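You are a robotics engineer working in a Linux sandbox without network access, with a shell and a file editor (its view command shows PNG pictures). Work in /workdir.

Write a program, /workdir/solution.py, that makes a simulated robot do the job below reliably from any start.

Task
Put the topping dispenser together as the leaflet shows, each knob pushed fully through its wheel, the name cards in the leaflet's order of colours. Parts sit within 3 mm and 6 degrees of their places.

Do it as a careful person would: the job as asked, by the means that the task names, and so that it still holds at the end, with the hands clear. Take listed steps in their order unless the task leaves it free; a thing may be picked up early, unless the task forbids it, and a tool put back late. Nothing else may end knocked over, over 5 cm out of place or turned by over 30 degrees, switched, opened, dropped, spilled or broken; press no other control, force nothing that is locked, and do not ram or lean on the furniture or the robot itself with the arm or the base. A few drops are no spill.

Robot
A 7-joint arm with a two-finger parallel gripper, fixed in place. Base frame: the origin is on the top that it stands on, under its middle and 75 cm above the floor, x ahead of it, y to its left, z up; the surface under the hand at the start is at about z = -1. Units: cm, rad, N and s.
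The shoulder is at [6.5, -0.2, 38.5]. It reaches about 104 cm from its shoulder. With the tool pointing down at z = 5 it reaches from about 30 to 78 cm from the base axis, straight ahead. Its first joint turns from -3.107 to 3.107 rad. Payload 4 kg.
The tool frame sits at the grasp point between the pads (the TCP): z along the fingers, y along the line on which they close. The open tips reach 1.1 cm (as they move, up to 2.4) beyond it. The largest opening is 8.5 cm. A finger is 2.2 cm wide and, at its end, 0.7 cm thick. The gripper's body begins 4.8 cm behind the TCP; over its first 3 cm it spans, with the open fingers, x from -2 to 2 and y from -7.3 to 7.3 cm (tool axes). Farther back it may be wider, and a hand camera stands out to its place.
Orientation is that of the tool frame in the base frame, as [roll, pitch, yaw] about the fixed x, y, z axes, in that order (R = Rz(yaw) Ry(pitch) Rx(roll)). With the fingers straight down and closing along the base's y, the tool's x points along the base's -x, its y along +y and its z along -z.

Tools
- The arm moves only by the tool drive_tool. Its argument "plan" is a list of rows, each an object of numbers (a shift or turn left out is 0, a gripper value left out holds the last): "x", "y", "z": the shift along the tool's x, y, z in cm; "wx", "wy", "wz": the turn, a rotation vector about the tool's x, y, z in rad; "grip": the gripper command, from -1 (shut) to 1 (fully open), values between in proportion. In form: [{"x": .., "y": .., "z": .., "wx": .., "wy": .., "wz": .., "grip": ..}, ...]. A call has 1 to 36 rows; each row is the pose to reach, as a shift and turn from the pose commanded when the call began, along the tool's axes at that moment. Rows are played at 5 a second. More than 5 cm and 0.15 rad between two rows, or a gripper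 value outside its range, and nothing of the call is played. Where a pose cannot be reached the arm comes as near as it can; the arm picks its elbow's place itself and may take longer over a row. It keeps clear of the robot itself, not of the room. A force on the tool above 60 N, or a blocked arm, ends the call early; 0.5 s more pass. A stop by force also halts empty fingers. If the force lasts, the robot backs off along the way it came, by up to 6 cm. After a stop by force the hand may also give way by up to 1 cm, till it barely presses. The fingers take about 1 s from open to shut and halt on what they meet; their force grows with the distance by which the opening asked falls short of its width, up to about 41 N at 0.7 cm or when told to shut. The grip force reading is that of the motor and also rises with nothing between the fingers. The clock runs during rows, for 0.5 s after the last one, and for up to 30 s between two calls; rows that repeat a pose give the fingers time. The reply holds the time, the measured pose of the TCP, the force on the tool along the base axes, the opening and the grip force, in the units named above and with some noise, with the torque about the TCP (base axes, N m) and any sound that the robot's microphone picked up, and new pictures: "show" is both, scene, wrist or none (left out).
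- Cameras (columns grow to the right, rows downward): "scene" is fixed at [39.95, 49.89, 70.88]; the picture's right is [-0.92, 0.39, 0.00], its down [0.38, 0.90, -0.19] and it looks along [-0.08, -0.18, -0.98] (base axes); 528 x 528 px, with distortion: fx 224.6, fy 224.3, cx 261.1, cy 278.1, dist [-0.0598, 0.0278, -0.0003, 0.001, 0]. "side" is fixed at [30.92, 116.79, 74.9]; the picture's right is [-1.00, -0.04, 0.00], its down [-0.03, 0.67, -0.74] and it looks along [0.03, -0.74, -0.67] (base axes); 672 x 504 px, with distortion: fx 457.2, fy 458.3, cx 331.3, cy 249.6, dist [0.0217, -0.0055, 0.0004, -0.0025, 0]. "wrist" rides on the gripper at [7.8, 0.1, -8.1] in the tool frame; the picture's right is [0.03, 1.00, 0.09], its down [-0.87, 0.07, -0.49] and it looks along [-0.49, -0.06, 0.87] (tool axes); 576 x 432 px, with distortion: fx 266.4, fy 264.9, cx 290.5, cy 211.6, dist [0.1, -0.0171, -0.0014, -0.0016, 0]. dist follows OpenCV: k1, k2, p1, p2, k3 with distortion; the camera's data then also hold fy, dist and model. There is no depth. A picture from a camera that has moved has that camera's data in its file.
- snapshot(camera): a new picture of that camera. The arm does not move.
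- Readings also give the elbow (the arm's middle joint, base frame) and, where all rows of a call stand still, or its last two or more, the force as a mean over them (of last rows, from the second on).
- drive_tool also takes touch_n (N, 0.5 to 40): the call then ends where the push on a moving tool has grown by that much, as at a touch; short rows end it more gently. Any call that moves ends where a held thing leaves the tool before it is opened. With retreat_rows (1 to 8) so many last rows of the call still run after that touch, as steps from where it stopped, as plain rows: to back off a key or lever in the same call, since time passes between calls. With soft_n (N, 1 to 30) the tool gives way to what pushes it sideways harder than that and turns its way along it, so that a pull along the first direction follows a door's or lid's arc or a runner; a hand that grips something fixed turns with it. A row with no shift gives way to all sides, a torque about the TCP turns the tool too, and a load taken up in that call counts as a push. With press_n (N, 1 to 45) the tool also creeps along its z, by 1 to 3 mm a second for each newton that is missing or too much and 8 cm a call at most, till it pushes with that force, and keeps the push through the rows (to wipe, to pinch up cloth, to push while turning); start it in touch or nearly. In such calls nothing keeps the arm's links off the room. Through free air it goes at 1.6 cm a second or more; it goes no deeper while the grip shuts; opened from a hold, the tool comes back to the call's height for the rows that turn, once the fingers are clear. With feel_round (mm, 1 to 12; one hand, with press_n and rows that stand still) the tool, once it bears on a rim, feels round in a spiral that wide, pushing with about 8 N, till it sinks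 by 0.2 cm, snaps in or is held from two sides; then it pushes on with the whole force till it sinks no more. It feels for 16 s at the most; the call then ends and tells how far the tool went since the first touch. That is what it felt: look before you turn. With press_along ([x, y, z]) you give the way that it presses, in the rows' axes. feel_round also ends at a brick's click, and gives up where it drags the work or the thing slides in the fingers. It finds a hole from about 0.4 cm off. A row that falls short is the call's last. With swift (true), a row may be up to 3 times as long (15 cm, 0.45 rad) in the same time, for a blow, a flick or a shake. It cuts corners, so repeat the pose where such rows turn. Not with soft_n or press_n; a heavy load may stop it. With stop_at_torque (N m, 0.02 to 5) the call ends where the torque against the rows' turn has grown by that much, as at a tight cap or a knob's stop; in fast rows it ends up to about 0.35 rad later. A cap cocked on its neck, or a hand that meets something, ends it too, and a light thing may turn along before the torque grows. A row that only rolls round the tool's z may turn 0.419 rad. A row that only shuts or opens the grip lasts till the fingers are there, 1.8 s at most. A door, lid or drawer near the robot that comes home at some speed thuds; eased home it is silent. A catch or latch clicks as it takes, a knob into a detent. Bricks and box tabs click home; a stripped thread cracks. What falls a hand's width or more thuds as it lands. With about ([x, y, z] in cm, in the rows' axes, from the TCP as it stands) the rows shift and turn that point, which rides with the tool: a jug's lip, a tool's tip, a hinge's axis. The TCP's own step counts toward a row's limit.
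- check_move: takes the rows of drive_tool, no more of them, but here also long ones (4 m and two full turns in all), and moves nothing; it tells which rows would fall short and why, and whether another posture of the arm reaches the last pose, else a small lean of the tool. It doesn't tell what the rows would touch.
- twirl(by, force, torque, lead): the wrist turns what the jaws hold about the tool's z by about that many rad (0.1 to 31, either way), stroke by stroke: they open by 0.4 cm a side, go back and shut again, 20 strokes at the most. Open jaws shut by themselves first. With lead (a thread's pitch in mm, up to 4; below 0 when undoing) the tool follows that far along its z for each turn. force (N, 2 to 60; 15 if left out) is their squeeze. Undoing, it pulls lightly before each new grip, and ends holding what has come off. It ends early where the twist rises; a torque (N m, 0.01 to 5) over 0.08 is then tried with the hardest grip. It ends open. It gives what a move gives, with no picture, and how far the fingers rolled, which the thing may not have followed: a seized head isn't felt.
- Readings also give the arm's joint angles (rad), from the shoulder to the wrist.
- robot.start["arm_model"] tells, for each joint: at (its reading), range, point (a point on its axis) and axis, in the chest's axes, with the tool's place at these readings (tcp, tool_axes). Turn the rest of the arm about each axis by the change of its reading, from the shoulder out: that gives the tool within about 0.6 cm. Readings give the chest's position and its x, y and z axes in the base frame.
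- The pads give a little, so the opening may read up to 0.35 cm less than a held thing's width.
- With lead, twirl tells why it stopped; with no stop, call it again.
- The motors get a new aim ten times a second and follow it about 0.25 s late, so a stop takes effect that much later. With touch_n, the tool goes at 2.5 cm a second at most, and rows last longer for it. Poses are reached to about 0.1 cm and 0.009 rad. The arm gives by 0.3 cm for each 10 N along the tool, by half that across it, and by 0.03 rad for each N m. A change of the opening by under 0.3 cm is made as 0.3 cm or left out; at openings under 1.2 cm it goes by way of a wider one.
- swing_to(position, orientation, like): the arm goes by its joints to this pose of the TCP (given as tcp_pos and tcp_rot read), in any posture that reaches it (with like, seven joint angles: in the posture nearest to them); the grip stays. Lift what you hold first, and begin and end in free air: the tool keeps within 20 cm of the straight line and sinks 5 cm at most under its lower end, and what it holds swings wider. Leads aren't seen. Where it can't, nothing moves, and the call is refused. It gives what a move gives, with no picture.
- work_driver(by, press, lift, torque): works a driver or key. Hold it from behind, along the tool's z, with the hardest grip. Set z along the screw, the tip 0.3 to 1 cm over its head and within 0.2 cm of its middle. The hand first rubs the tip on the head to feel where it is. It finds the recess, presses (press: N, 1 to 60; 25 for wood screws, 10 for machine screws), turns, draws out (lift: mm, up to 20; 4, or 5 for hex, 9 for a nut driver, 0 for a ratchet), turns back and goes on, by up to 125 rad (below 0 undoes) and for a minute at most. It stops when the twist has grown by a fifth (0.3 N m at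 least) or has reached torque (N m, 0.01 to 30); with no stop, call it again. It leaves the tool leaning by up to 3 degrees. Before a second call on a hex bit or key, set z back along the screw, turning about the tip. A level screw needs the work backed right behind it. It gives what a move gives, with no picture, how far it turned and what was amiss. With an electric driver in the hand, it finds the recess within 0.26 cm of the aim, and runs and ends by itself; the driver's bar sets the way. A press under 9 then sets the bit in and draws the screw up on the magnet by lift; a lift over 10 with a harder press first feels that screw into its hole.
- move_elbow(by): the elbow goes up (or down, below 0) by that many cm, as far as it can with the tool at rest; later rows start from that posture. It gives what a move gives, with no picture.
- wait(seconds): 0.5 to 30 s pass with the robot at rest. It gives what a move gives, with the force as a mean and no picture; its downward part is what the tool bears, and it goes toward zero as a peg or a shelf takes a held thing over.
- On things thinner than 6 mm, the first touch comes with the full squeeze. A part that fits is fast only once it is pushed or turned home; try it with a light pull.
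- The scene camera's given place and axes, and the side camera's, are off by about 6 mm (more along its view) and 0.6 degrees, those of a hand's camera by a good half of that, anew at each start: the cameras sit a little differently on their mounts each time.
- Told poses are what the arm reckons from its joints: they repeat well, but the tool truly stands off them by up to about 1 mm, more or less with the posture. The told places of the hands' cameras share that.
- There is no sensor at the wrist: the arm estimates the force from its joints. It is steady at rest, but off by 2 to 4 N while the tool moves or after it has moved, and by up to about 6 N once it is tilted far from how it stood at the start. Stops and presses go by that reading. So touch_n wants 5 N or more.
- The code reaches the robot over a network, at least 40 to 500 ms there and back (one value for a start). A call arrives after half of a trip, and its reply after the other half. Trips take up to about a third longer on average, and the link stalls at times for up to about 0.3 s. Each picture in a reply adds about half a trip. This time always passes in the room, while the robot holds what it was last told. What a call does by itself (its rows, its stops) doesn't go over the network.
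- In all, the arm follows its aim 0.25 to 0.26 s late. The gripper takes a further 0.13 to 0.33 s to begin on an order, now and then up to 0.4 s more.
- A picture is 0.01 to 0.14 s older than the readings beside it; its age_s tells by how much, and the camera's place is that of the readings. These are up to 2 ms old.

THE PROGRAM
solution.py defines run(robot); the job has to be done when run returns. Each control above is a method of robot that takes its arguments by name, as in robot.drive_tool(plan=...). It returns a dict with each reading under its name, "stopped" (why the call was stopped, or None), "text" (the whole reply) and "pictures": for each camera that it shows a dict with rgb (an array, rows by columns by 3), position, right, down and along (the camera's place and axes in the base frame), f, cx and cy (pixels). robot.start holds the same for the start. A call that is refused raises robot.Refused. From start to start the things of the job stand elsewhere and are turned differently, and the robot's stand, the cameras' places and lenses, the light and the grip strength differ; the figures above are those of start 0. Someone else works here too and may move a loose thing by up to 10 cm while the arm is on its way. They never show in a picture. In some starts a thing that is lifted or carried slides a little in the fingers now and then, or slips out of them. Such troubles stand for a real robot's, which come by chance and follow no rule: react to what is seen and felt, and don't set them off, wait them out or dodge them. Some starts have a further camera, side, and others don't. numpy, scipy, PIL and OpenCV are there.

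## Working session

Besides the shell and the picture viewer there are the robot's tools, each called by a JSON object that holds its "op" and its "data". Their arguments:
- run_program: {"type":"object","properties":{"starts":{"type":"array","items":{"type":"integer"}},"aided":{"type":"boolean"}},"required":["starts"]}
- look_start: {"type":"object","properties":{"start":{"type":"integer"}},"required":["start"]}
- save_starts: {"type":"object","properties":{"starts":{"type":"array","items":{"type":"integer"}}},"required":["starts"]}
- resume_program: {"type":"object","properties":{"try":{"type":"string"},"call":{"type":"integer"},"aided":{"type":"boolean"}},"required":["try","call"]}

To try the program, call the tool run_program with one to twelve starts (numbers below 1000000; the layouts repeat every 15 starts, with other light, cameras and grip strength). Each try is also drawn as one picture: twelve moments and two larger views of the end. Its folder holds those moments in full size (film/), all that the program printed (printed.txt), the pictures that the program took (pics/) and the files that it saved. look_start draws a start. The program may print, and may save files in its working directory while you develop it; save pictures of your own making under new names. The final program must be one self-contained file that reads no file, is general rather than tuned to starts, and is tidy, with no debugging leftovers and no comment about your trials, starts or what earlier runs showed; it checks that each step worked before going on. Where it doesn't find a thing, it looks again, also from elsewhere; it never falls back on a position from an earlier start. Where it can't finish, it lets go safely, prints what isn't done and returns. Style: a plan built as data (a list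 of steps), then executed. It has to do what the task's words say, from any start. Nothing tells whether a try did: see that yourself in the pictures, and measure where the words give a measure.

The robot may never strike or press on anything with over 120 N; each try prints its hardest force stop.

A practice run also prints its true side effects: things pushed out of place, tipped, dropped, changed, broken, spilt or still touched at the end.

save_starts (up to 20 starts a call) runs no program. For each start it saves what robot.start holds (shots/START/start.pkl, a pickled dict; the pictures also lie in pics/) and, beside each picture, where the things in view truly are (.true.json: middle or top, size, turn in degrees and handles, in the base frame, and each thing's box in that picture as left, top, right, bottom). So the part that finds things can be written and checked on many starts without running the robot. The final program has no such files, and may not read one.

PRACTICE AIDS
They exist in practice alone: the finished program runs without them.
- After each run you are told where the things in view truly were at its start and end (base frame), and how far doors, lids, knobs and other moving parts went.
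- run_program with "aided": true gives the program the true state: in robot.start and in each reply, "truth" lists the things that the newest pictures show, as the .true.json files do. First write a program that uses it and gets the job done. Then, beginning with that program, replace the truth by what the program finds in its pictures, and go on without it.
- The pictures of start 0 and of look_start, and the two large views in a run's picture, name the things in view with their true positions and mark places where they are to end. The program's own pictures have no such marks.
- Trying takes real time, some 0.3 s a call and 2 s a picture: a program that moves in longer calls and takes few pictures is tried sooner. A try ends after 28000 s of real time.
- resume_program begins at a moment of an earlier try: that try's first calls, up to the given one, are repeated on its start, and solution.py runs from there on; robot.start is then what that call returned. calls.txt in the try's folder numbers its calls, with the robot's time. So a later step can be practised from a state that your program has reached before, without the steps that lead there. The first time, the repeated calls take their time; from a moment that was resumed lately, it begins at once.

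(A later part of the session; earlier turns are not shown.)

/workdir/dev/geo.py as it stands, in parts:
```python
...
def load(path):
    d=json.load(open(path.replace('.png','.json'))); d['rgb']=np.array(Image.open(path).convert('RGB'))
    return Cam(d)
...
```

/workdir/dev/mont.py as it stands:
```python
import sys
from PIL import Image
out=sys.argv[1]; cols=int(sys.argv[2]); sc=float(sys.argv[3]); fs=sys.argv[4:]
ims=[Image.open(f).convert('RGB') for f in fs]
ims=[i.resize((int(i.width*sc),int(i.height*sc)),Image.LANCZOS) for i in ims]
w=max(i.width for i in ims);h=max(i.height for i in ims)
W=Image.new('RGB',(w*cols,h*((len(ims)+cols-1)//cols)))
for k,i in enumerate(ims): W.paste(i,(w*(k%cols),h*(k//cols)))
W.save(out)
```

View /workdir/v/a.png

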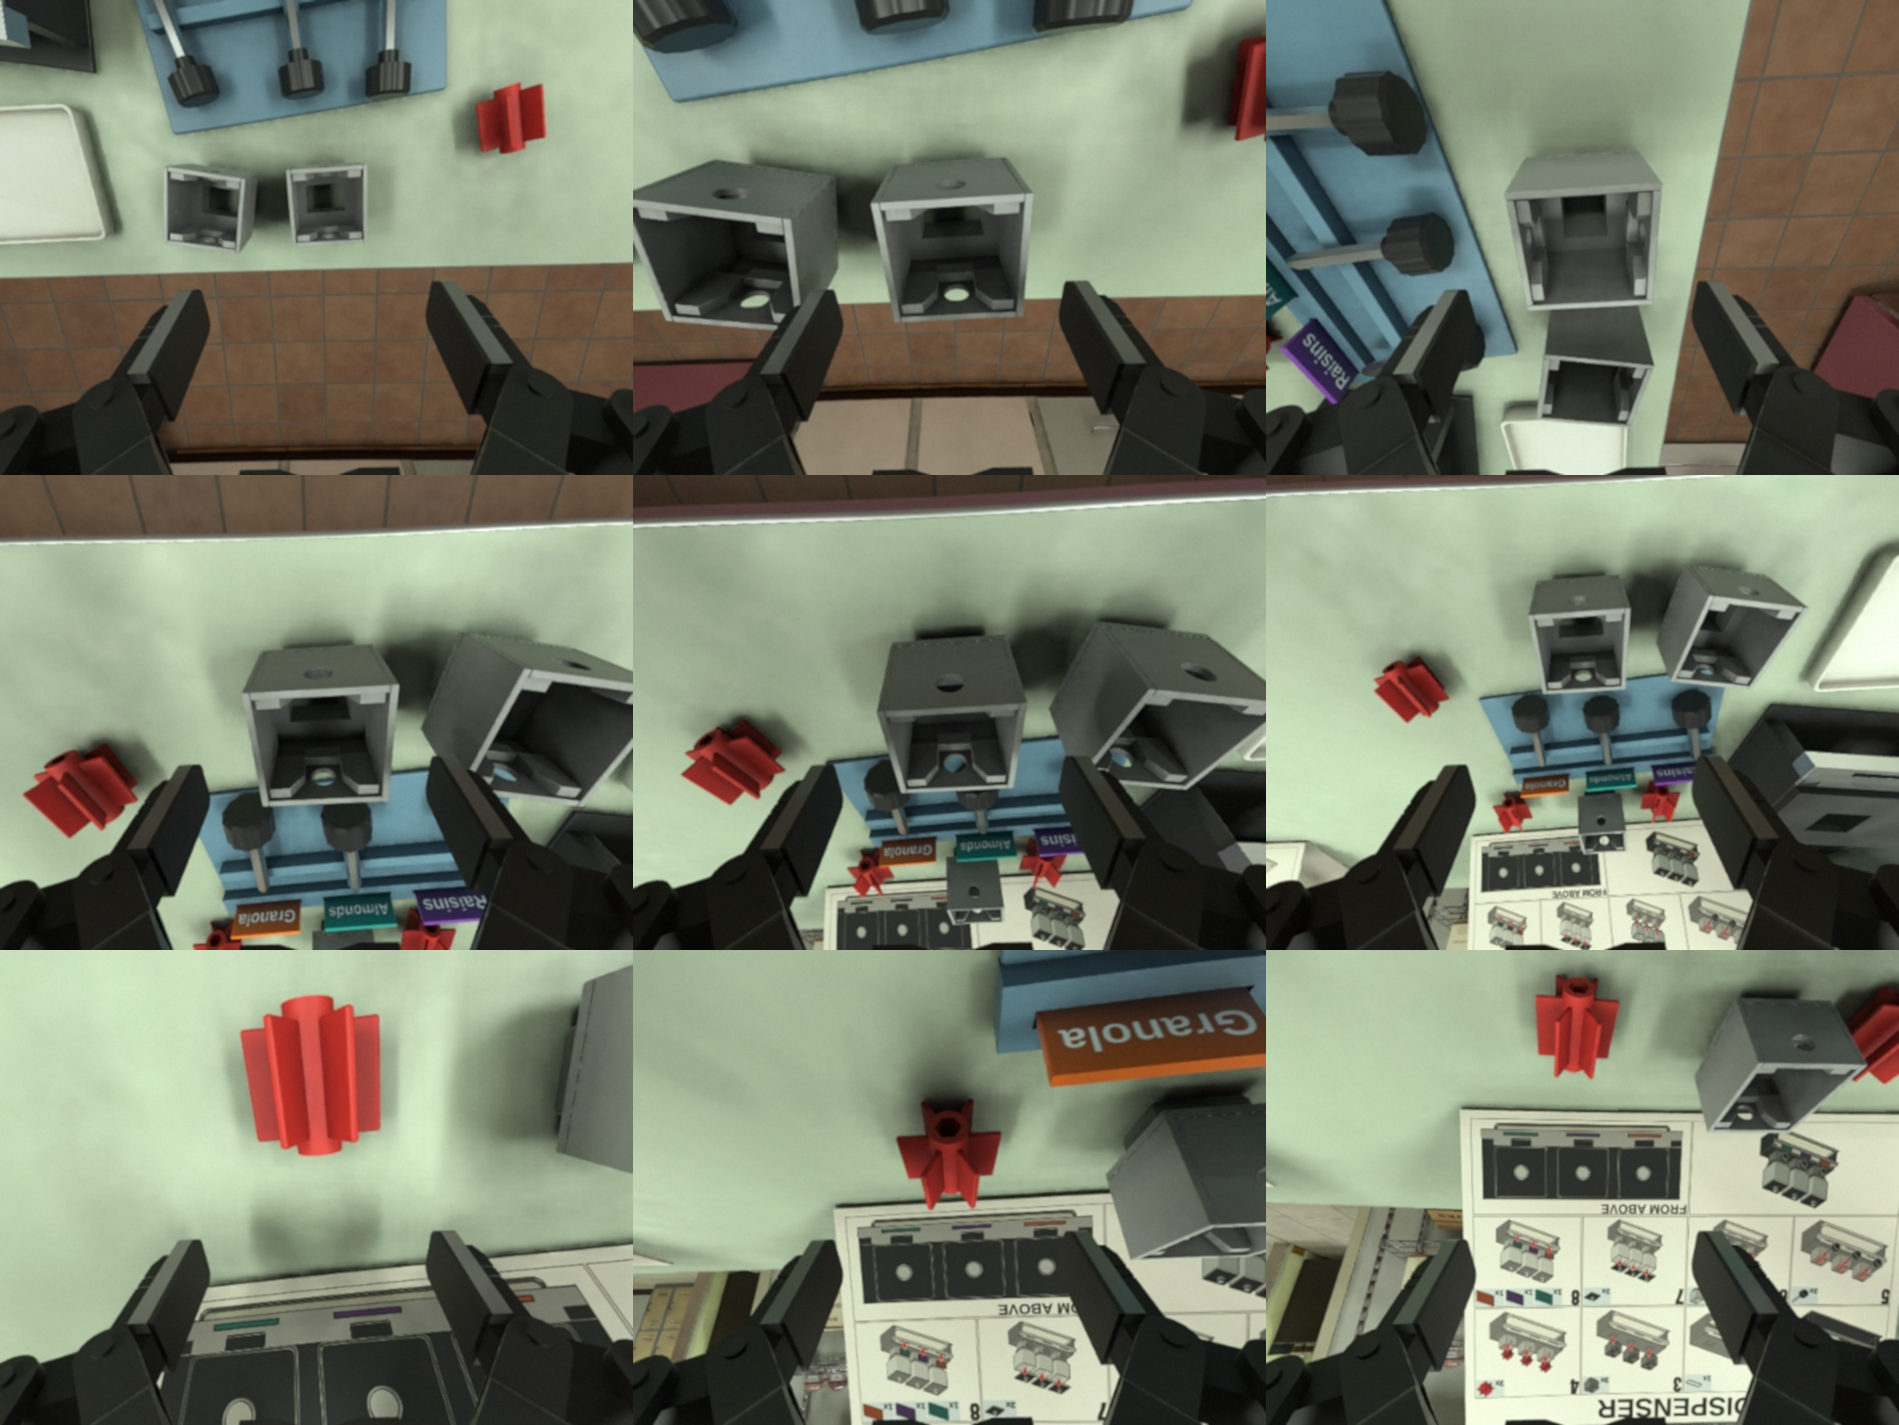

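View /workdir/v/b.png

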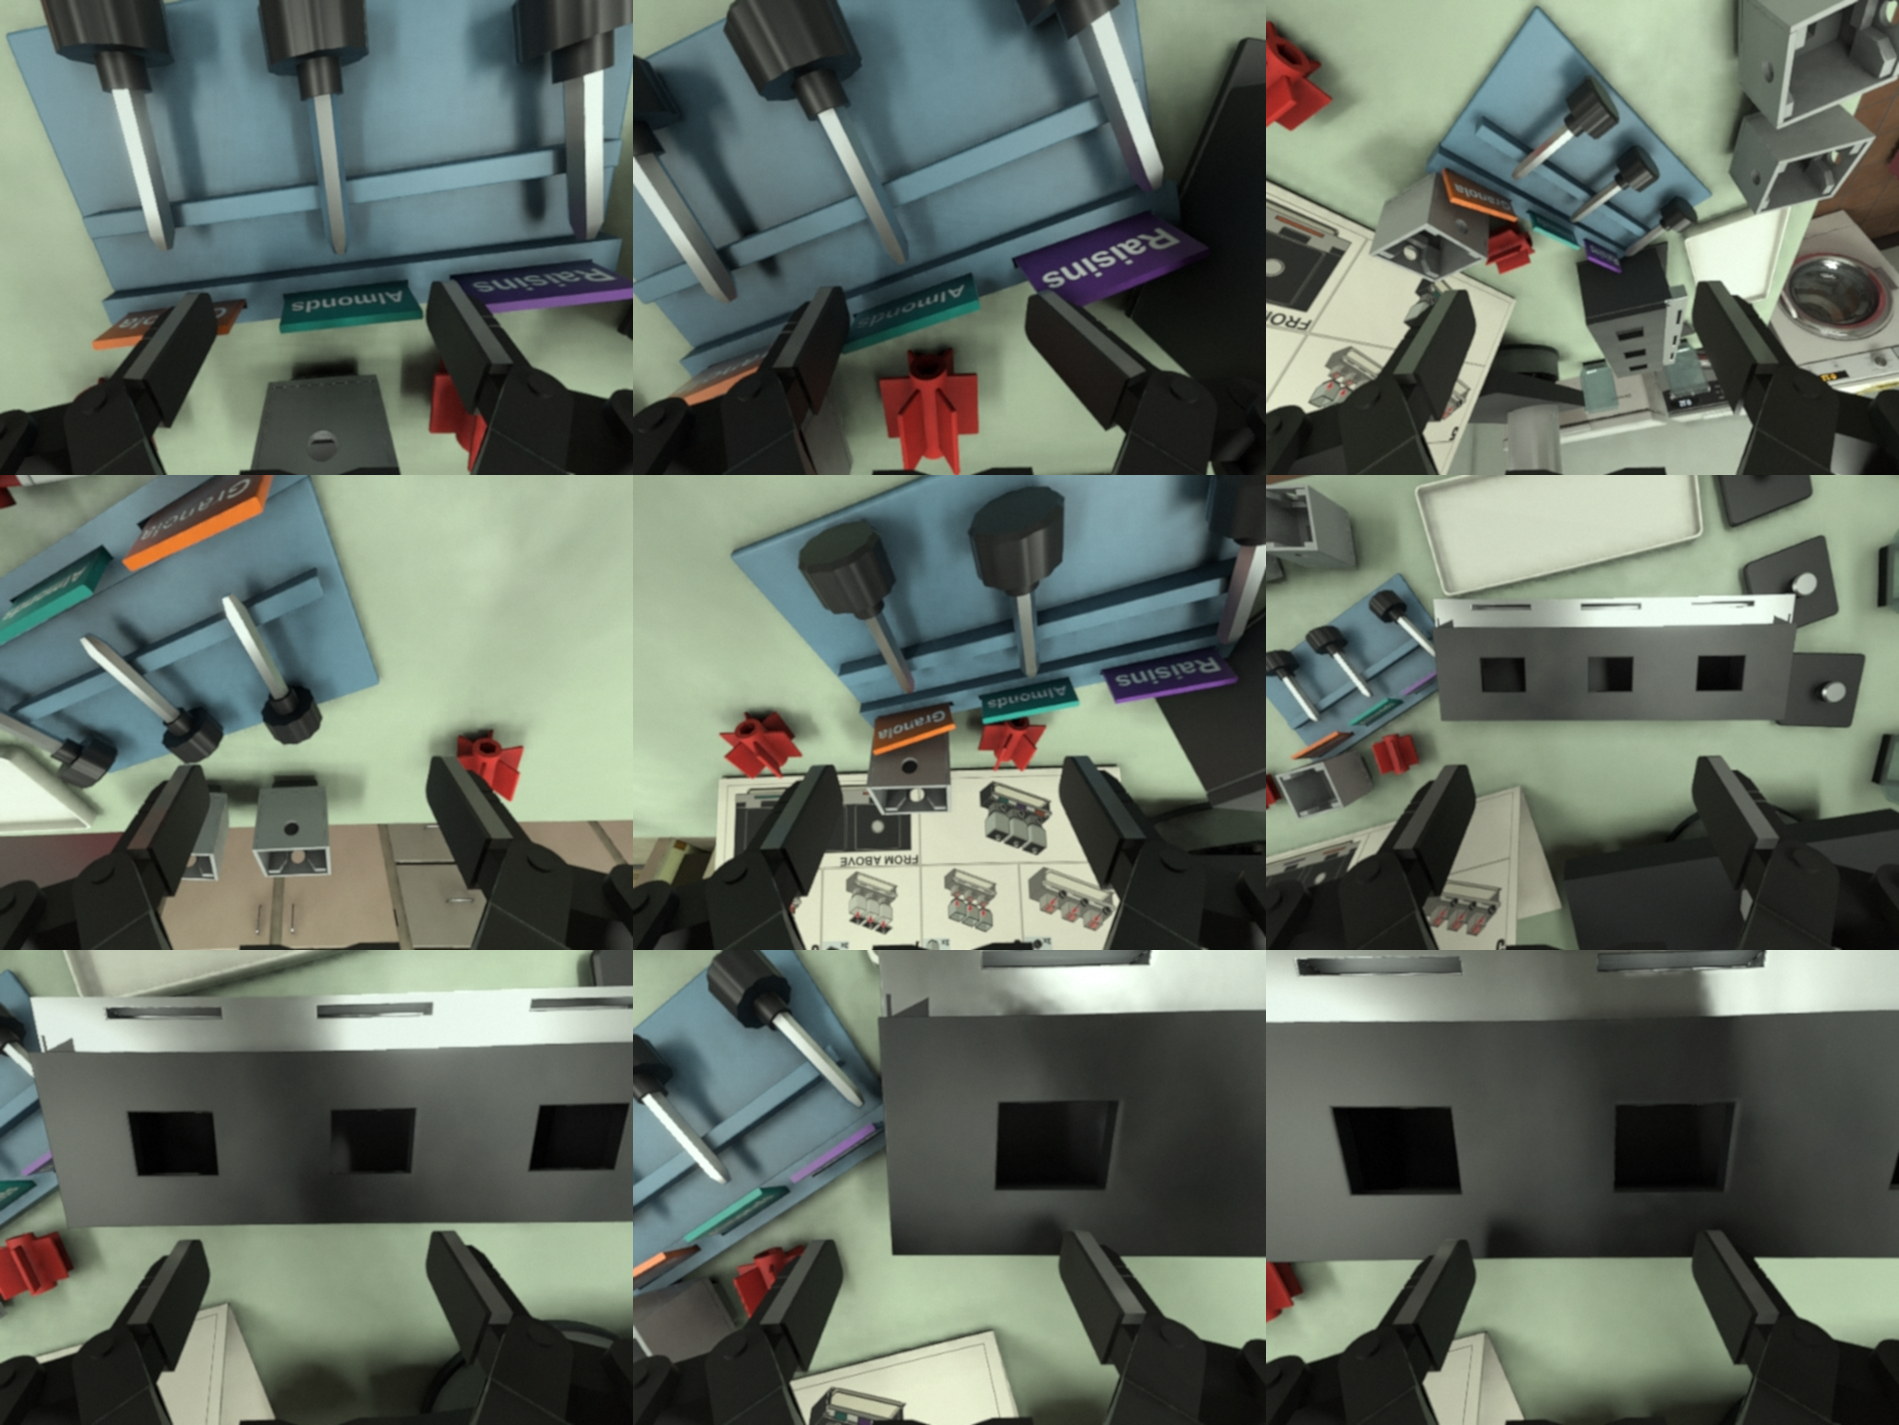

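View /workdir/v/c.png

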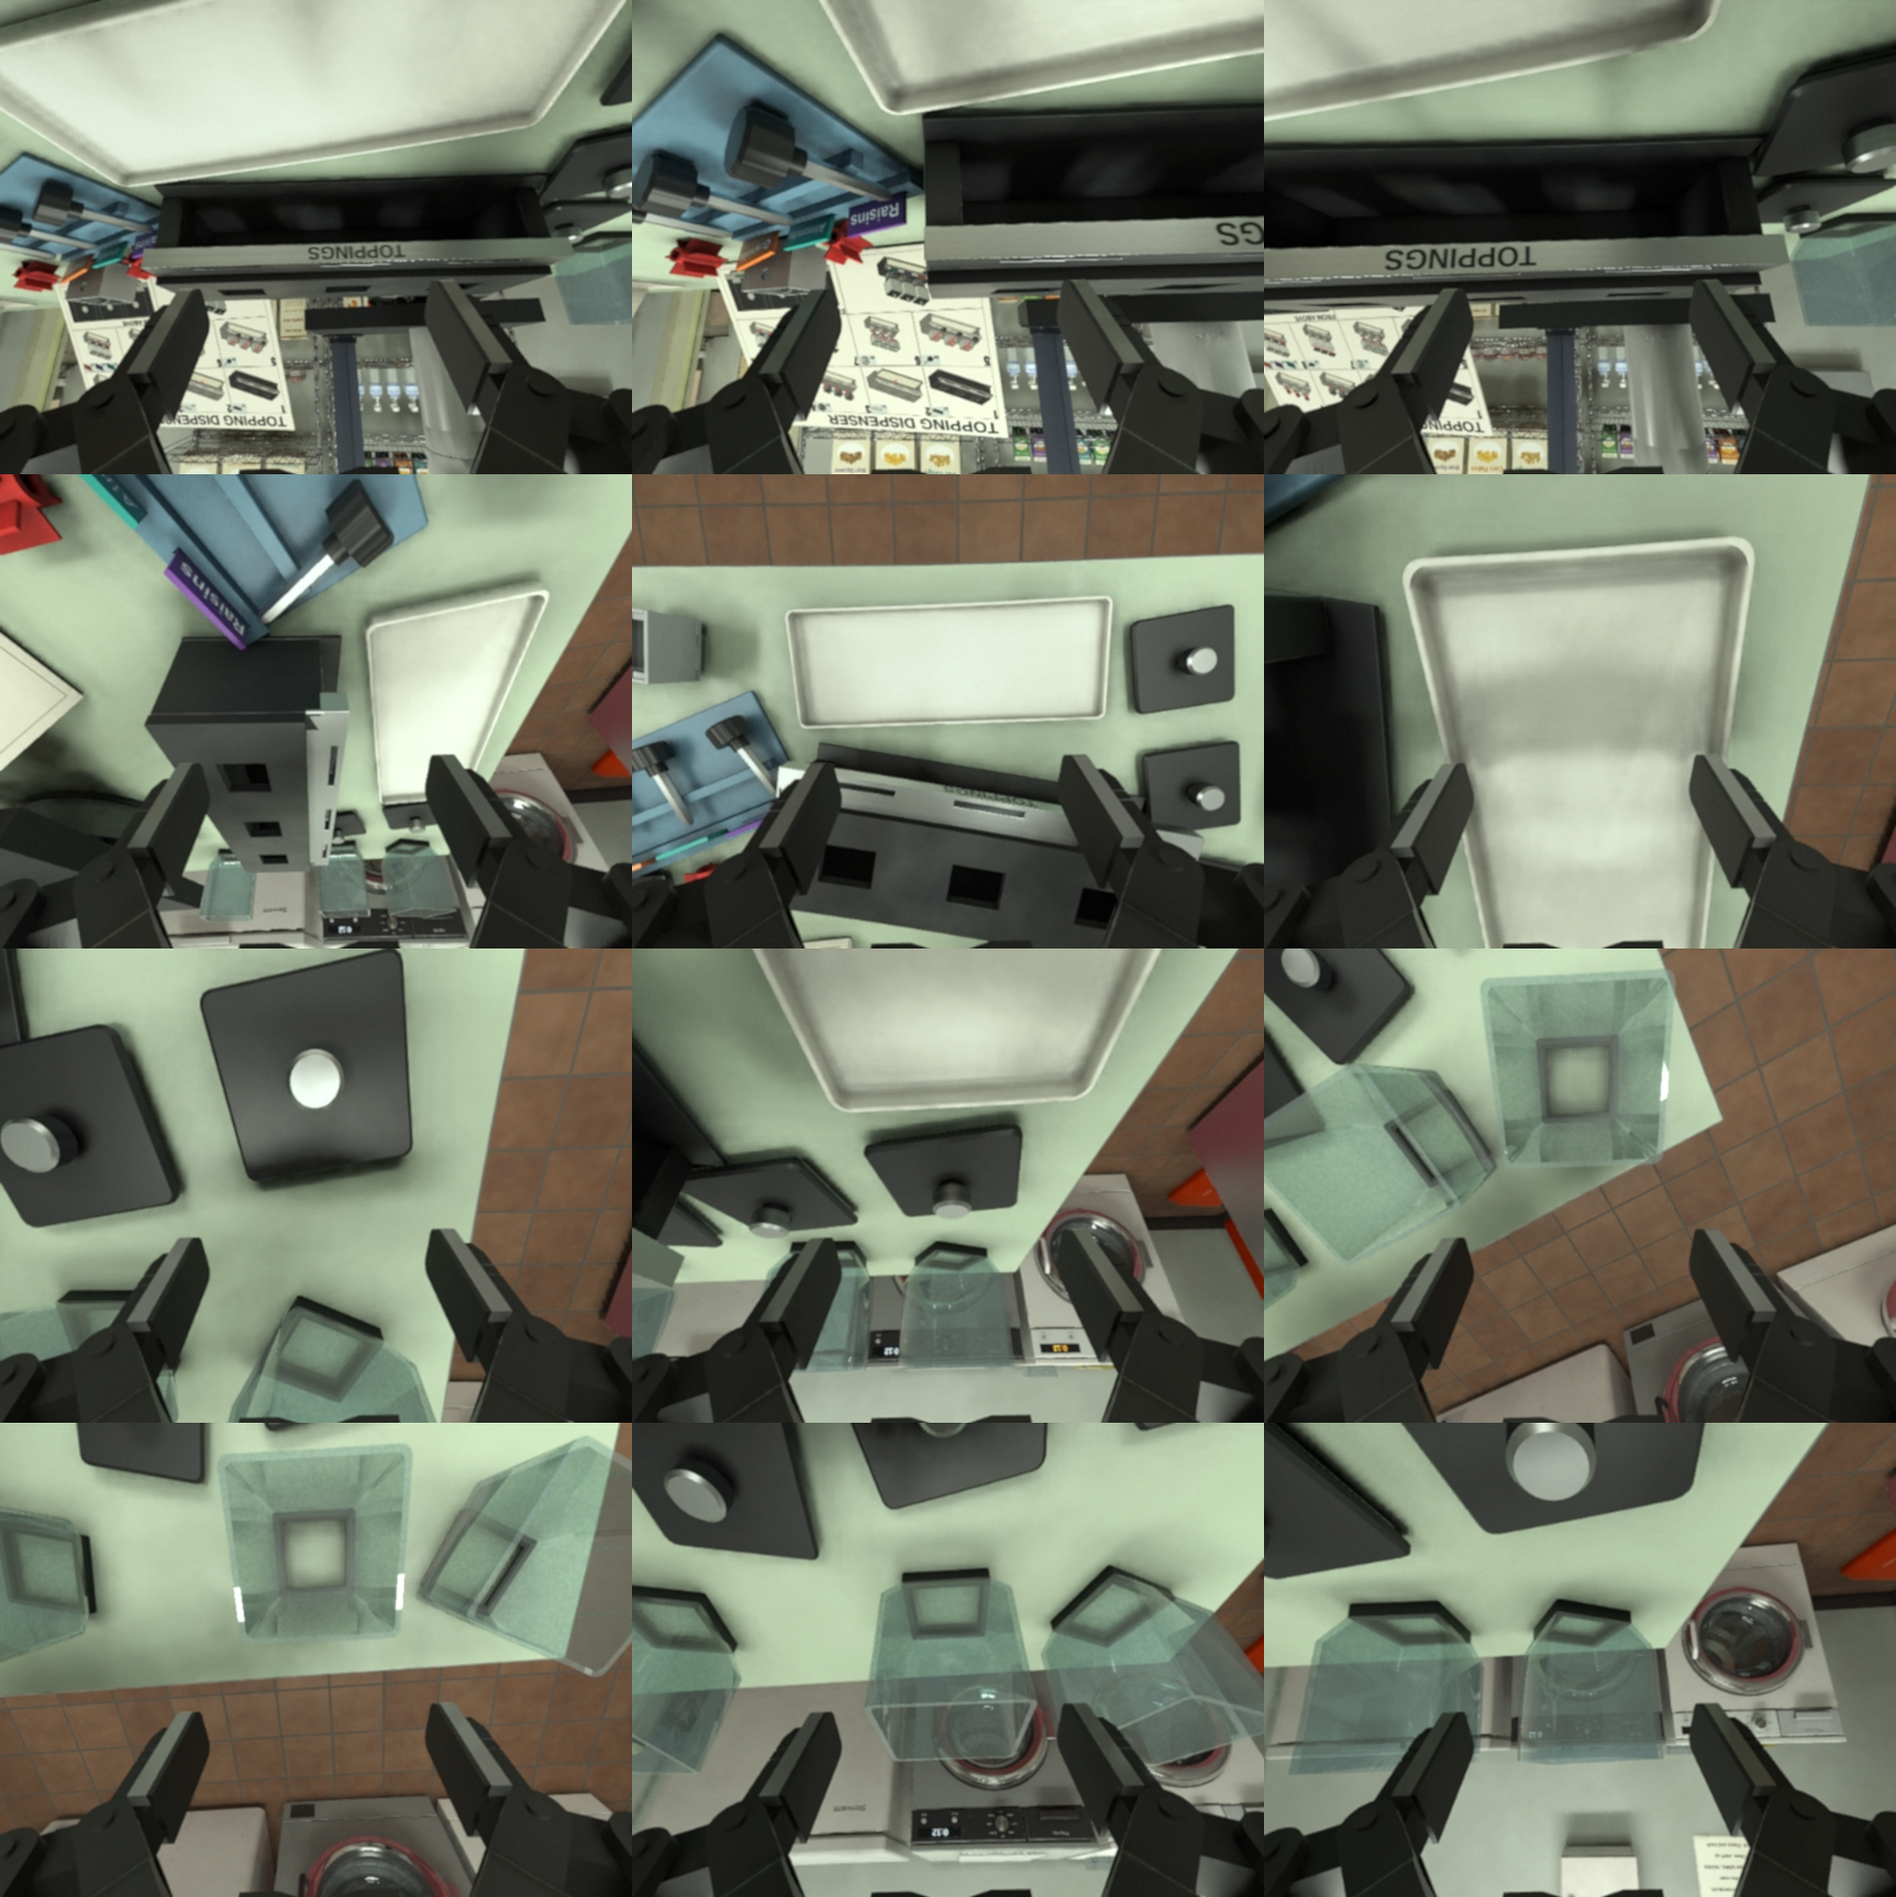

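{"op": "save_starts", "data": {"starts": [15,16,17,18,19,20,21,22,23,24,25,26,27,28,29,30,31,32,33,34]}}

```text
shots/15: start.pkl, pics/000_scene.true.json, pics/000_wrist.true.json, pics/000_side.true.json
shots/16: start.pkl, pics/000_scene.true.json, pics/000_wrist.true.json, pics/000_side.true.json
shots/17: start.pkl, pics/000_scene.true.json, pics/000_wrist.true.json, pics/000_side.true.json
shots/18: start.pkl, pics/000_scene.true.json, pics/000_wrist.true.json, pics/000_side.true.json
shots/19: start.pkl, pics/000_scene.true.json, pics/000_wrist.true.json, pics/000_side.true.json
shots/20: start.pkl, pics/000_scene.true.json, pics/000_wrist.true.json, pics/000_side.true.json
shots/21: start.pkl, pics/000_scene.true.json, pics/000_wrist.true.json, pics/000_side.true.json
shots/22: start.pkl, pics/000_scene.true.json, pics/000_wrist.true.json, pics/000_side.true.json
start 23: the simulator could not run this start; take another
shots/24: start.pkl, pics/000_scene.true.json, pics/000_wrist.true.json, pics/000_side.true.json
shots/25: start.pkl, pics/000_scene.true.json, pics/000_wrist.true.json, pics/000_side.true.json
shots/26: start.pkl, pics/000_scene.true.json, pics/000_wrist.true.json, pics/000_side.true.json
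shots/27: start.pkl, pics/000_scene.true.json, pics/000_wrist.true.json, pics/000_side.true.json
shots/28: start.pkl, pics/000_scene.true.json, pics/000_wrist.true.json, pics/000_side.true.json
shots/29: start.pkl, pics/000_scene.true.json, pics/000_wrist.true.json, pics/000_side.true.json
shots/30: start.pkl, pics/000_scene.true.json, pics/000_wrist.true.json, pics/000_side.true.json
shots/31: start.pkl, pics/000_scene.true.json, pics/000_wrist.true.json, pics/000_side.true.json
shots/32: start.pkl, pics/000_scene.true.json, pics/000_wrist.true.json, pics/000_side.true.json
shots/33: start.pkl, pics/000_scene.true.json, pics/000_wrist.true.json, pics/000_side.true.json
shots/34: start.pkl, pics/000_scene.true.json, pics/000_wrist.true.json, pics/000_side.true.json
```

```bash
cd /workdir && python3 -c "
import json,pickle,glob,numpy as np,cv2
for s in range(35):
    d=pickle.load(open(f'shots/{s}/start.pkl','rb'))
    seen={}
    for f in glob.glob(f'shots/{s}/pics/*.true.json'):
        for t in json.load(open(f))['things']:
            seen[(t['name'],tuple(t['centre']))]=t
    L=list(seen.values())
    st=[t for t in L if 'stand' in t['name']][0]
    y=st['yaw']; c=np.array(st['centre'][:2]); f=np.array([np.sin(np.radians(y)),-np.cos(np.radians(y))]); l=np.array([np.cos(np.radians(y)),np.sin(np.radians(y))])
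    g=cv2.cvtColor(d['pictures']['wrist']['rgb'],cv2.COLOR_RGB2GRAY).astype(np.float32)
    sharp=np.percentile(np.abs(cv2.Laplacian(g,cv2.CV_32F)),99.5)/np.percentile(np.abs(cv2.Sobel(g,cv2.CV_32F,1,0)),99.5)
    out=f'{s} f{d[\"pictures\"][\"wrist\"][\"f\"]:.0f} sh{sharp:.2f} side={\"side\" in d[\"pictures\"]} T{st[\"foot_top_z\"][0]} st{st[\"centre\"][:2]},{y:.0f} near {np.linalg.norm(c-10*l-1.4*f-[6,0]):.1f} '
    for n in ['chute','wheel','knob','hopper','lid','card','catcher']:
        out+=' '+n+':'+','.join(f'{(t[\"yaw\"]-y+180)%360-180:.0f}'+('T%d'%t['tilt'] if t['tilt'] else '')+(f'@{np.linalg.norm(np.array(t[\"centre\"][:2])-[6,0]):.0f}' if s<15 else '') for t in L if t['name'].endswith(n))
    print(out)
"
F=$(for s in 0 1 2 3 4 5 6 8 9 10 11 12; do echo shots/$s/pics/000_wrist.png; done); python3 dev/mont.py v/a.png 4 0.8 $F
```

```text
0 f266 sh0.26 side=True T-1.0 st[27.9, 28.1],101 near 28.8  chute:-24@49,-16@60,29@73 wheel:-11@72,14@77 knob:-43@64,-3@69 hopper:-10@50,-3@37 lid:22@44,-25@31 card:6@59,-174@65,6@72 catcher:3@50
1 f221 sh0.40 side=True T-0.3 st[28.4, 21.9],84 near 23.3  chute:10@51,-22@60,-11@66 wheel:-14@69,20@74 knob:18@56,14@62 hopper:7@50,11@36 lid:3@46,-6@34 card:-3@61,177@54,-3@68 catcher:1@48
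2 f220 sh0.23 side=True T0.0 st[36.2, 12.7],46 near 23.2  chute:12@83,-33@71,43@73 wheel:-19@63,12@79 knob:11@62,5@66 hopper:14@44,1@34 lid:-13@45,9@33 card:-173@71,7@64,7@57 catcher:9@50
3 f265 sh0.18 side=True T0.0 st[28.1, 13.4],88 near 20.6  chute:11@43,-23@52,-15@65 wheel:-7@60,8@64 knob:13@57,-1@61 hopper:-13@52,8@37 lid:-12@44,2@33 card:-176@53,-176@66,-176@60 catcher:10@46
4 f252 sh0.23 side=True T-0.4 st[26.3, 23.4],89 near 23.0  chute:-17@50,-11@73,-6@70 wheel:-5@65,-21@59 knob:-28@62,-4@66 hopper:4@48,-10@36 lid:-13@45,-14@33 card:-1@64,-1@71,179@57 catcher:-7@44
5 f256 sh0.18 side=True T-0.7 st[30.9, -1.0],49 near 18.9  chute:12@44,-36@58,-1@76 wheel:-9@51,-26@67 knob:10@55,-2@61 hopper:-4@48,13@37 lid:-9@43,-14@31 card:178@51,178@57,178@64 catcher:-22@44
6 f268 sh0.28 side=True T-0.1 st[38.2, 5.9],72 near 28.0  chute:-27@52,-18@60,-41@69 wheel:27@67,-22@74 knob:-32@61,3@65 hopper:-35@52,-17@40 lid:-12@46,-3@32 card:173@67,173@55,173@61 catcher:-18@46
7 f272 sh0.18 side=True T-0.8 st[32.8, 15.6],81 near 24.6  chute:10@67,14@52,-2@61 wheel:12@63,10@45 knob:25@51,15@58 hopper:-19@49,6@37 lid:17@43,12@31 card:-165@60,-164@48,-165@54 catcher:10@46
8 f258 sh0.18 side=True T-0.1 st[25.6, 26.0],114 near 27.7  chute:-6@48,7@58,-18@66 wheel:-36@68,-23@76 knob:-23@60,-45@66 hopper:16@47,-40@36 lid:-3@44,-37@33 card:157@70,157@63,-23@56 catcher:-14@48
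9 f272 sh0.15 side=True T-0.5 st[24.9, 18.4],79 near 18.0  chute:18@59,40@44,-11@75 wheel:28@48,6@67 knob:1@56,32@63 hopper:18@52,6@41 lid:22@45,42@34 card:34@64,-145@58,34@53 catcher:16@46
10 f248 sh0.21 side=True T-0.6 st[37.4, -6.7],56 near 28.4  chute:-25@60,-8@55,-23@71 wheel:-43@49,-26@69 knob:-17@62,-26@68 hopper:-2@51,-32@41 lid:-25@46,-7@34 card:154@65,154@72,154@58 catcher:-17@46
11 f220 sh0.38 side=True T-0.8 st[29.0, -21.9],27 near 28.6  chute:8@37,-21@48,-3@67 wheel:7@74,18@61 knob:-39@50,-58@55 hopper:-5@56,-6@44 lid:11@51,0@39 card:-170@56,-170@45,-170@50 catcher:-2@48
12 f232 sh0.30 side=True T-0.5 st[36.2, 3.7],40 near 21.7  chute:29@71,7@57,21@65 wheel:10@65,-4@81 knob:16@59,-14@64 hopper:22@52,33@37 lid:9@47,2@35 card:-164@68,15@61,16@54 catcher:15@50
13 f238 sh0.30 side=True T-0.2 st[32.4, -9.7],49 near 24.9  chute:-11@68,-8@78,1@42 wheel:-34@62,-36@59 knob:59T4@57,-11@63 hopper:-1@51,-13@40 lid:-15@45,-19@33 card:-11@60,169@53,-11@66 catcher:-12@45
14 f246 sh0.43 side=True T-0.3 st[22.5, 20.6],105 near 20.7  chute:3@47,-60@48,-14@60 wheel:-8@55,-47@65 knob:6@57,-7@64 hopper:4@47,0@32 lid:1@41,-24@27 card:173@54,-9@61,173@68 catcher:-5@38
15 f242 sh0.31 side=True T-1.0 st[27.9, 28.1],101 near 28.8  chute:-24,-16,29 wheel:-11,14 knob:-43,-3 hopper:-10,-3 lid:22,-25 card:6,-174,6 catcher:3
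16 f235 sh0.24 side=True T-0.3 st[28.4, 21.9],84 near 23.3  chute:10,-22,-11 wheel:-14,20 knob:18,14 hopper:7,11 lid:3,-6 card:-3,177,-3 catcher:1
17 f231 sh0.28 side=True T0.0 st[36.2, 12.7],46 near 23.2  chute:12,-33,43 wheel:-19,12 knob:11,5 hopper:14,1 lid:-13,9 card:-173,7,7 catcher:9
18 f233 sh0.41 side=True T0.0 st[28.1, 13.4],88 near 20.6  chute:11,-23,-15 wheel:-7,8 knob:13,-1 hopper:-13,8 lid:-12,2 card:-176,-176,-176 catcher:10
19 f234 sh0.24 side=True T-0.4 st[26.3, 23.4],89 near 23.0  chute:-17,-11,-6 wheel:-5,-21 knob:-28,-4 hopper:4,-10 lid:-13,-14 card:-1,-1,179 catcher:-7
20 f228 sh0.19 side=True T-0.7 st[30.9, -1.0],49 near 18.9  chute:12,-36,-1 wheel:-9,-26 knob:10,-2 hopper:-4,13 lid:-9,-14 card:178,178,178 catcher:-22
21 f256 sh0.34 side=True T-0.1 st[38.2, 5.9],72 near 28.0  chute:-27,-18,-41 wheel:27,-22 knob:-32,3 hopper:-35,-17 lid:-12,-3 card:173,173,173 catcher:-18
22 f217 sh0.38 side=True T-0.8 st[32.8, 15.6],81 near 24.6  chute:10,14,-2 wheel:12,10 knob:25,15 hopper:-19,6 lid:17,12 card:-165,-164,-165 catcher:10Traceback (most recent call last):
  File "<string>", line 4, in <module>
    d=pickle.load(open(f'shots/{s}/start.pkl','rb'))
                  ~~~~^^^^^^^^^^^^^^^^^^^^^^^^^^^^^
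FileNotFoundError: [Errno 2] No such file or directory: 'shots/23/start.pkl'
```

View /workdir/v/a.png

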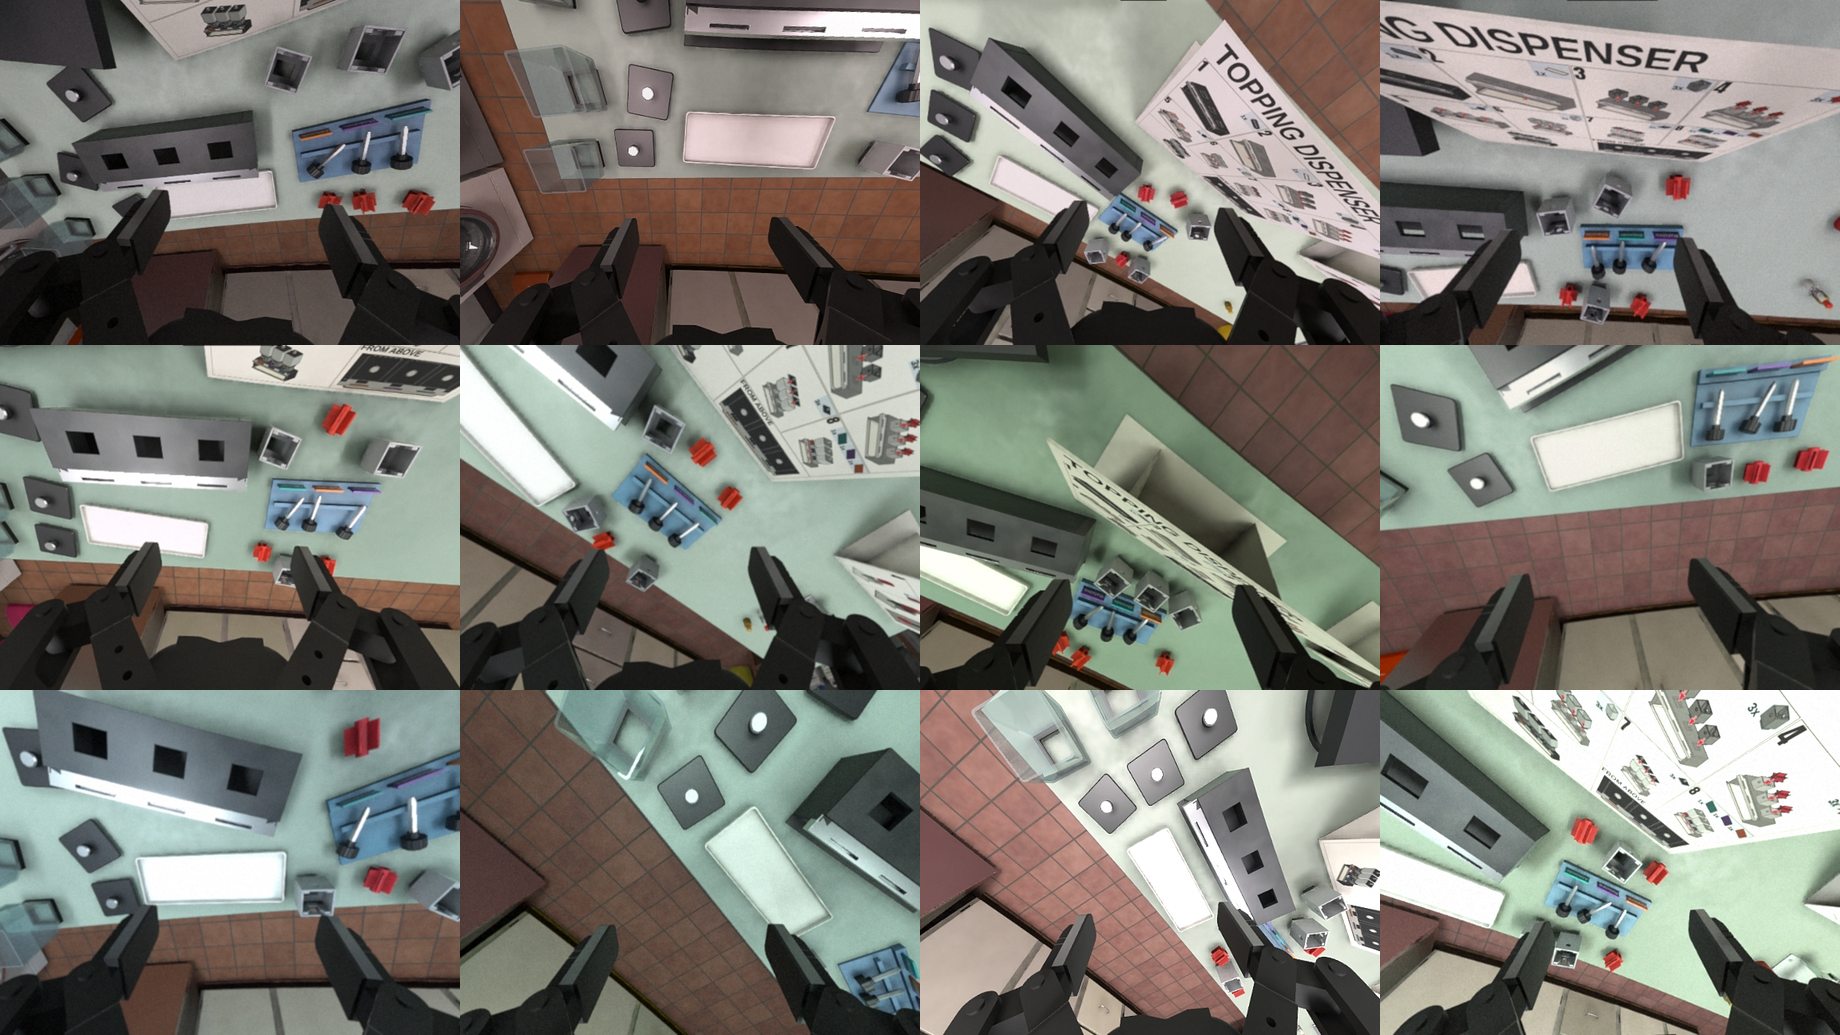

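```bash
cd /workdir && cat > dev/kin.py <<'EOF'
import numpy as np
from scipy.spatial.transform import Rotation as Rot
def rv(w): return Rot.from_rotvec(w).as_matrix()
class Kin:
    def __init__(s,start):
        m=start['arm_model']; C=np.array(start['chest axes']).T; c=np.array(start['chest position'])
        s.q0=np.array(m['at']); s.lim=np.array(m['range'])
        s.pt=np.array(m['point'])@C.T+c; s.ax=np.array(m['axis'])@C.T; s.ax/=np.linalg.norm(s.ax,axis=1,keepdims=True)
        s.tcp=C@np.array(m['tcp'])+c; s.R=C@np.array(m['tool_axes']).T
    def fk(s,q):
        R=np.eye(3);t=np.zeros(3);P=[];A=[]
        for i in range(7):
            P.append(R@s.pt[i]+t);A.append(R@s.ax[i])
            Ri=rv(s.ax[i]*(q[i]-s.q0[i])); t=t+R@(s.pt[i]-Ri@s.pt[i]); R=R@Ri
        return R@s.tcp+t,R@s.R,np.array(P),np.array(A)
    def ik(s,p,R,q=None,m=0.05):
        best=None
        b=np.arctan2(p[1]-R[1,2]*31,p[0]-R[0,2]*31-6)
        for q7 in ([0,-2,2] if q is None else [None]):
            x=np.array([b,0.6,0,1.5,0,1.0,q7]) if q is None else np.array(q,float)
            for it in range(80):
                t,T,P,A=s.fk(x)
                e=np.r_[p-t,30*Rot.from_matrix(R@T.T).as_rotvec()]
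                J=np.r_[np.cross(A,t-P).T,30*A.T]
                J=np.r_[J,[[0,0,5.,0,0,0,0]]]; e2=np.r_[e,-5*x[2]]
                d=np.linalg.solve(J.T@J+0.5*np.eye(7),J.T@e2); d*=min(1,0.4/np.abs(d).max())
                x=x+d; x[6]=(x[6]+np.pi)%(2*np.pi)-np.pi
                x=np.clip(x,s.lim[:,0]+m,s.lim[:,1]-m)
                if np.abs(d).max()<1e-4: break
            err=np.linalg.norm(e)
            if best is None or err<best[0]: best=(err,x)
            if err<0.05: break
        return best[1],best[0]
EOF
python3 -c "
import sys; sys.path.insert(0,'dev')
from kin import *; import pickle,json,glob
np.set_printoptions(precision=3,suppress=True)
d=pickle.load(open('shots/14/start.pkl','rb')); k=Kin(d)
print(k.fk(np.zeros(7)))
for s in range(8):
    e=pickle.load(open(f'shots/{s}/start.pkl','rb')); print(k.fk(e['joint angles'])[0]-e['tcp_pos'], Kin(e).fk(np.zeros(7))[0])
seen={}
for f in glob.glob('shots/14/pics/*.true.json'):
    for t in json.load(open(f))['things']: seen[(t['name'],tuple(t['centre']))]=t
for k_,t in sorted(seen.items()): print(k_,t['yaw'])
print(d['pictures']['side']['position'],d['pictures']['side']['along'],d['pictures']['scene']['position'],d['pictures']['scene']['along'])
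"; python3 dev/mont.py v/a.png 2 1.4 shots/14/pics/000_s*.png
```

```text
(array([  5.985,   0.127, 142.948]), array([[-1.,  0.,  0.],
       [-0., -1., -0.],
       [ 0., -0.,  1.]]), array([[  5.99 ,  -0.001,  25.66 ],
       [  5.992,  -0.535,  38.49 ],
       [  5.981,  -1.178,  59.532],
       [  5.989,  -0.544,  80.567],
       [  5.988,   0.102, 101.413],
       [  5.989,   0.115, 111.998],
       [  5.99 ,   0.129, 128.738]]), array([[ 0.,  0.,  1.],
       [ 0.,  1.,  0.],
       [ 0., -0., -1.],
       [ 0.,  1., -0.],
       [ 0.,  0., -1.],
       [-0.,  1.,  0.],
       [-0.,  0., -1.]]))
[-0.073  0.006  0.02 ] [  5.991   0.131 142.936]
[0.01  0.012 0.045] [  6.004   0.142 142.917]
[ 0.044 -0.077 -0.028] [  6.016   0.122 142.954]
[-0.072  0.009  0.033] [  5.983   0.132 142.934]
[-0.02   0.039  0.014] [  6.003   0.129 142.961]
[-0.006 -0.091 -0.01 ] [  5.983   0.149 142.936]
[ 0.022 -0.055  0.06 ] [  5.985   0.147 142.937]
[ 0.075 -0.023 -0.002] [  5.986   0.124 142.963]
('almonds name card', (25.1, 65.2, 1.8)) -82.0
('crumb catcher', (39.7, 18.6, 0.5)) 100.0
('dispenser knob', (32.7, 58.6, 2.0)) 98.0
('dispenser knob', (33.2, 50.3, 2.0)) 111.0
('granola name card', (27.1, 50.2, 1.8)) -82.0
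('hopper lid', (33.2, -3.4, 1.4)) 81.0
('hopper lid', (46.5, -4.9, 1.4)) 106.0
('portion wheel', (8.8, 64.8, 1.8)) 58.0
('portion wheel', (14.1, 54.2, 1.8)) 97.0
('raisins name card', (26.1, 57.7, 1.8)) 96.0
('topping dispenser stand', (22.5, 20.6, 4.0)) 105.0
('topping hopper', (32.0, -18.2, 5.5)) 105.0
('topping hopper', (48.6, -19.6, 5.5)) 109.0
('wheel chute', (11.9, 46.4, 3.0)) 108.0
('wheel chute', (32.5, 39.8, 3.0)) 45.0
('wheel chute', (46.3, 44.1, 3.0)) 91.0
[75.94 74.95 82.91] [-0.44  -0.49  -0.753] [21.92 64.75 71.66] [-0.13  -0.443 -0.887]
```

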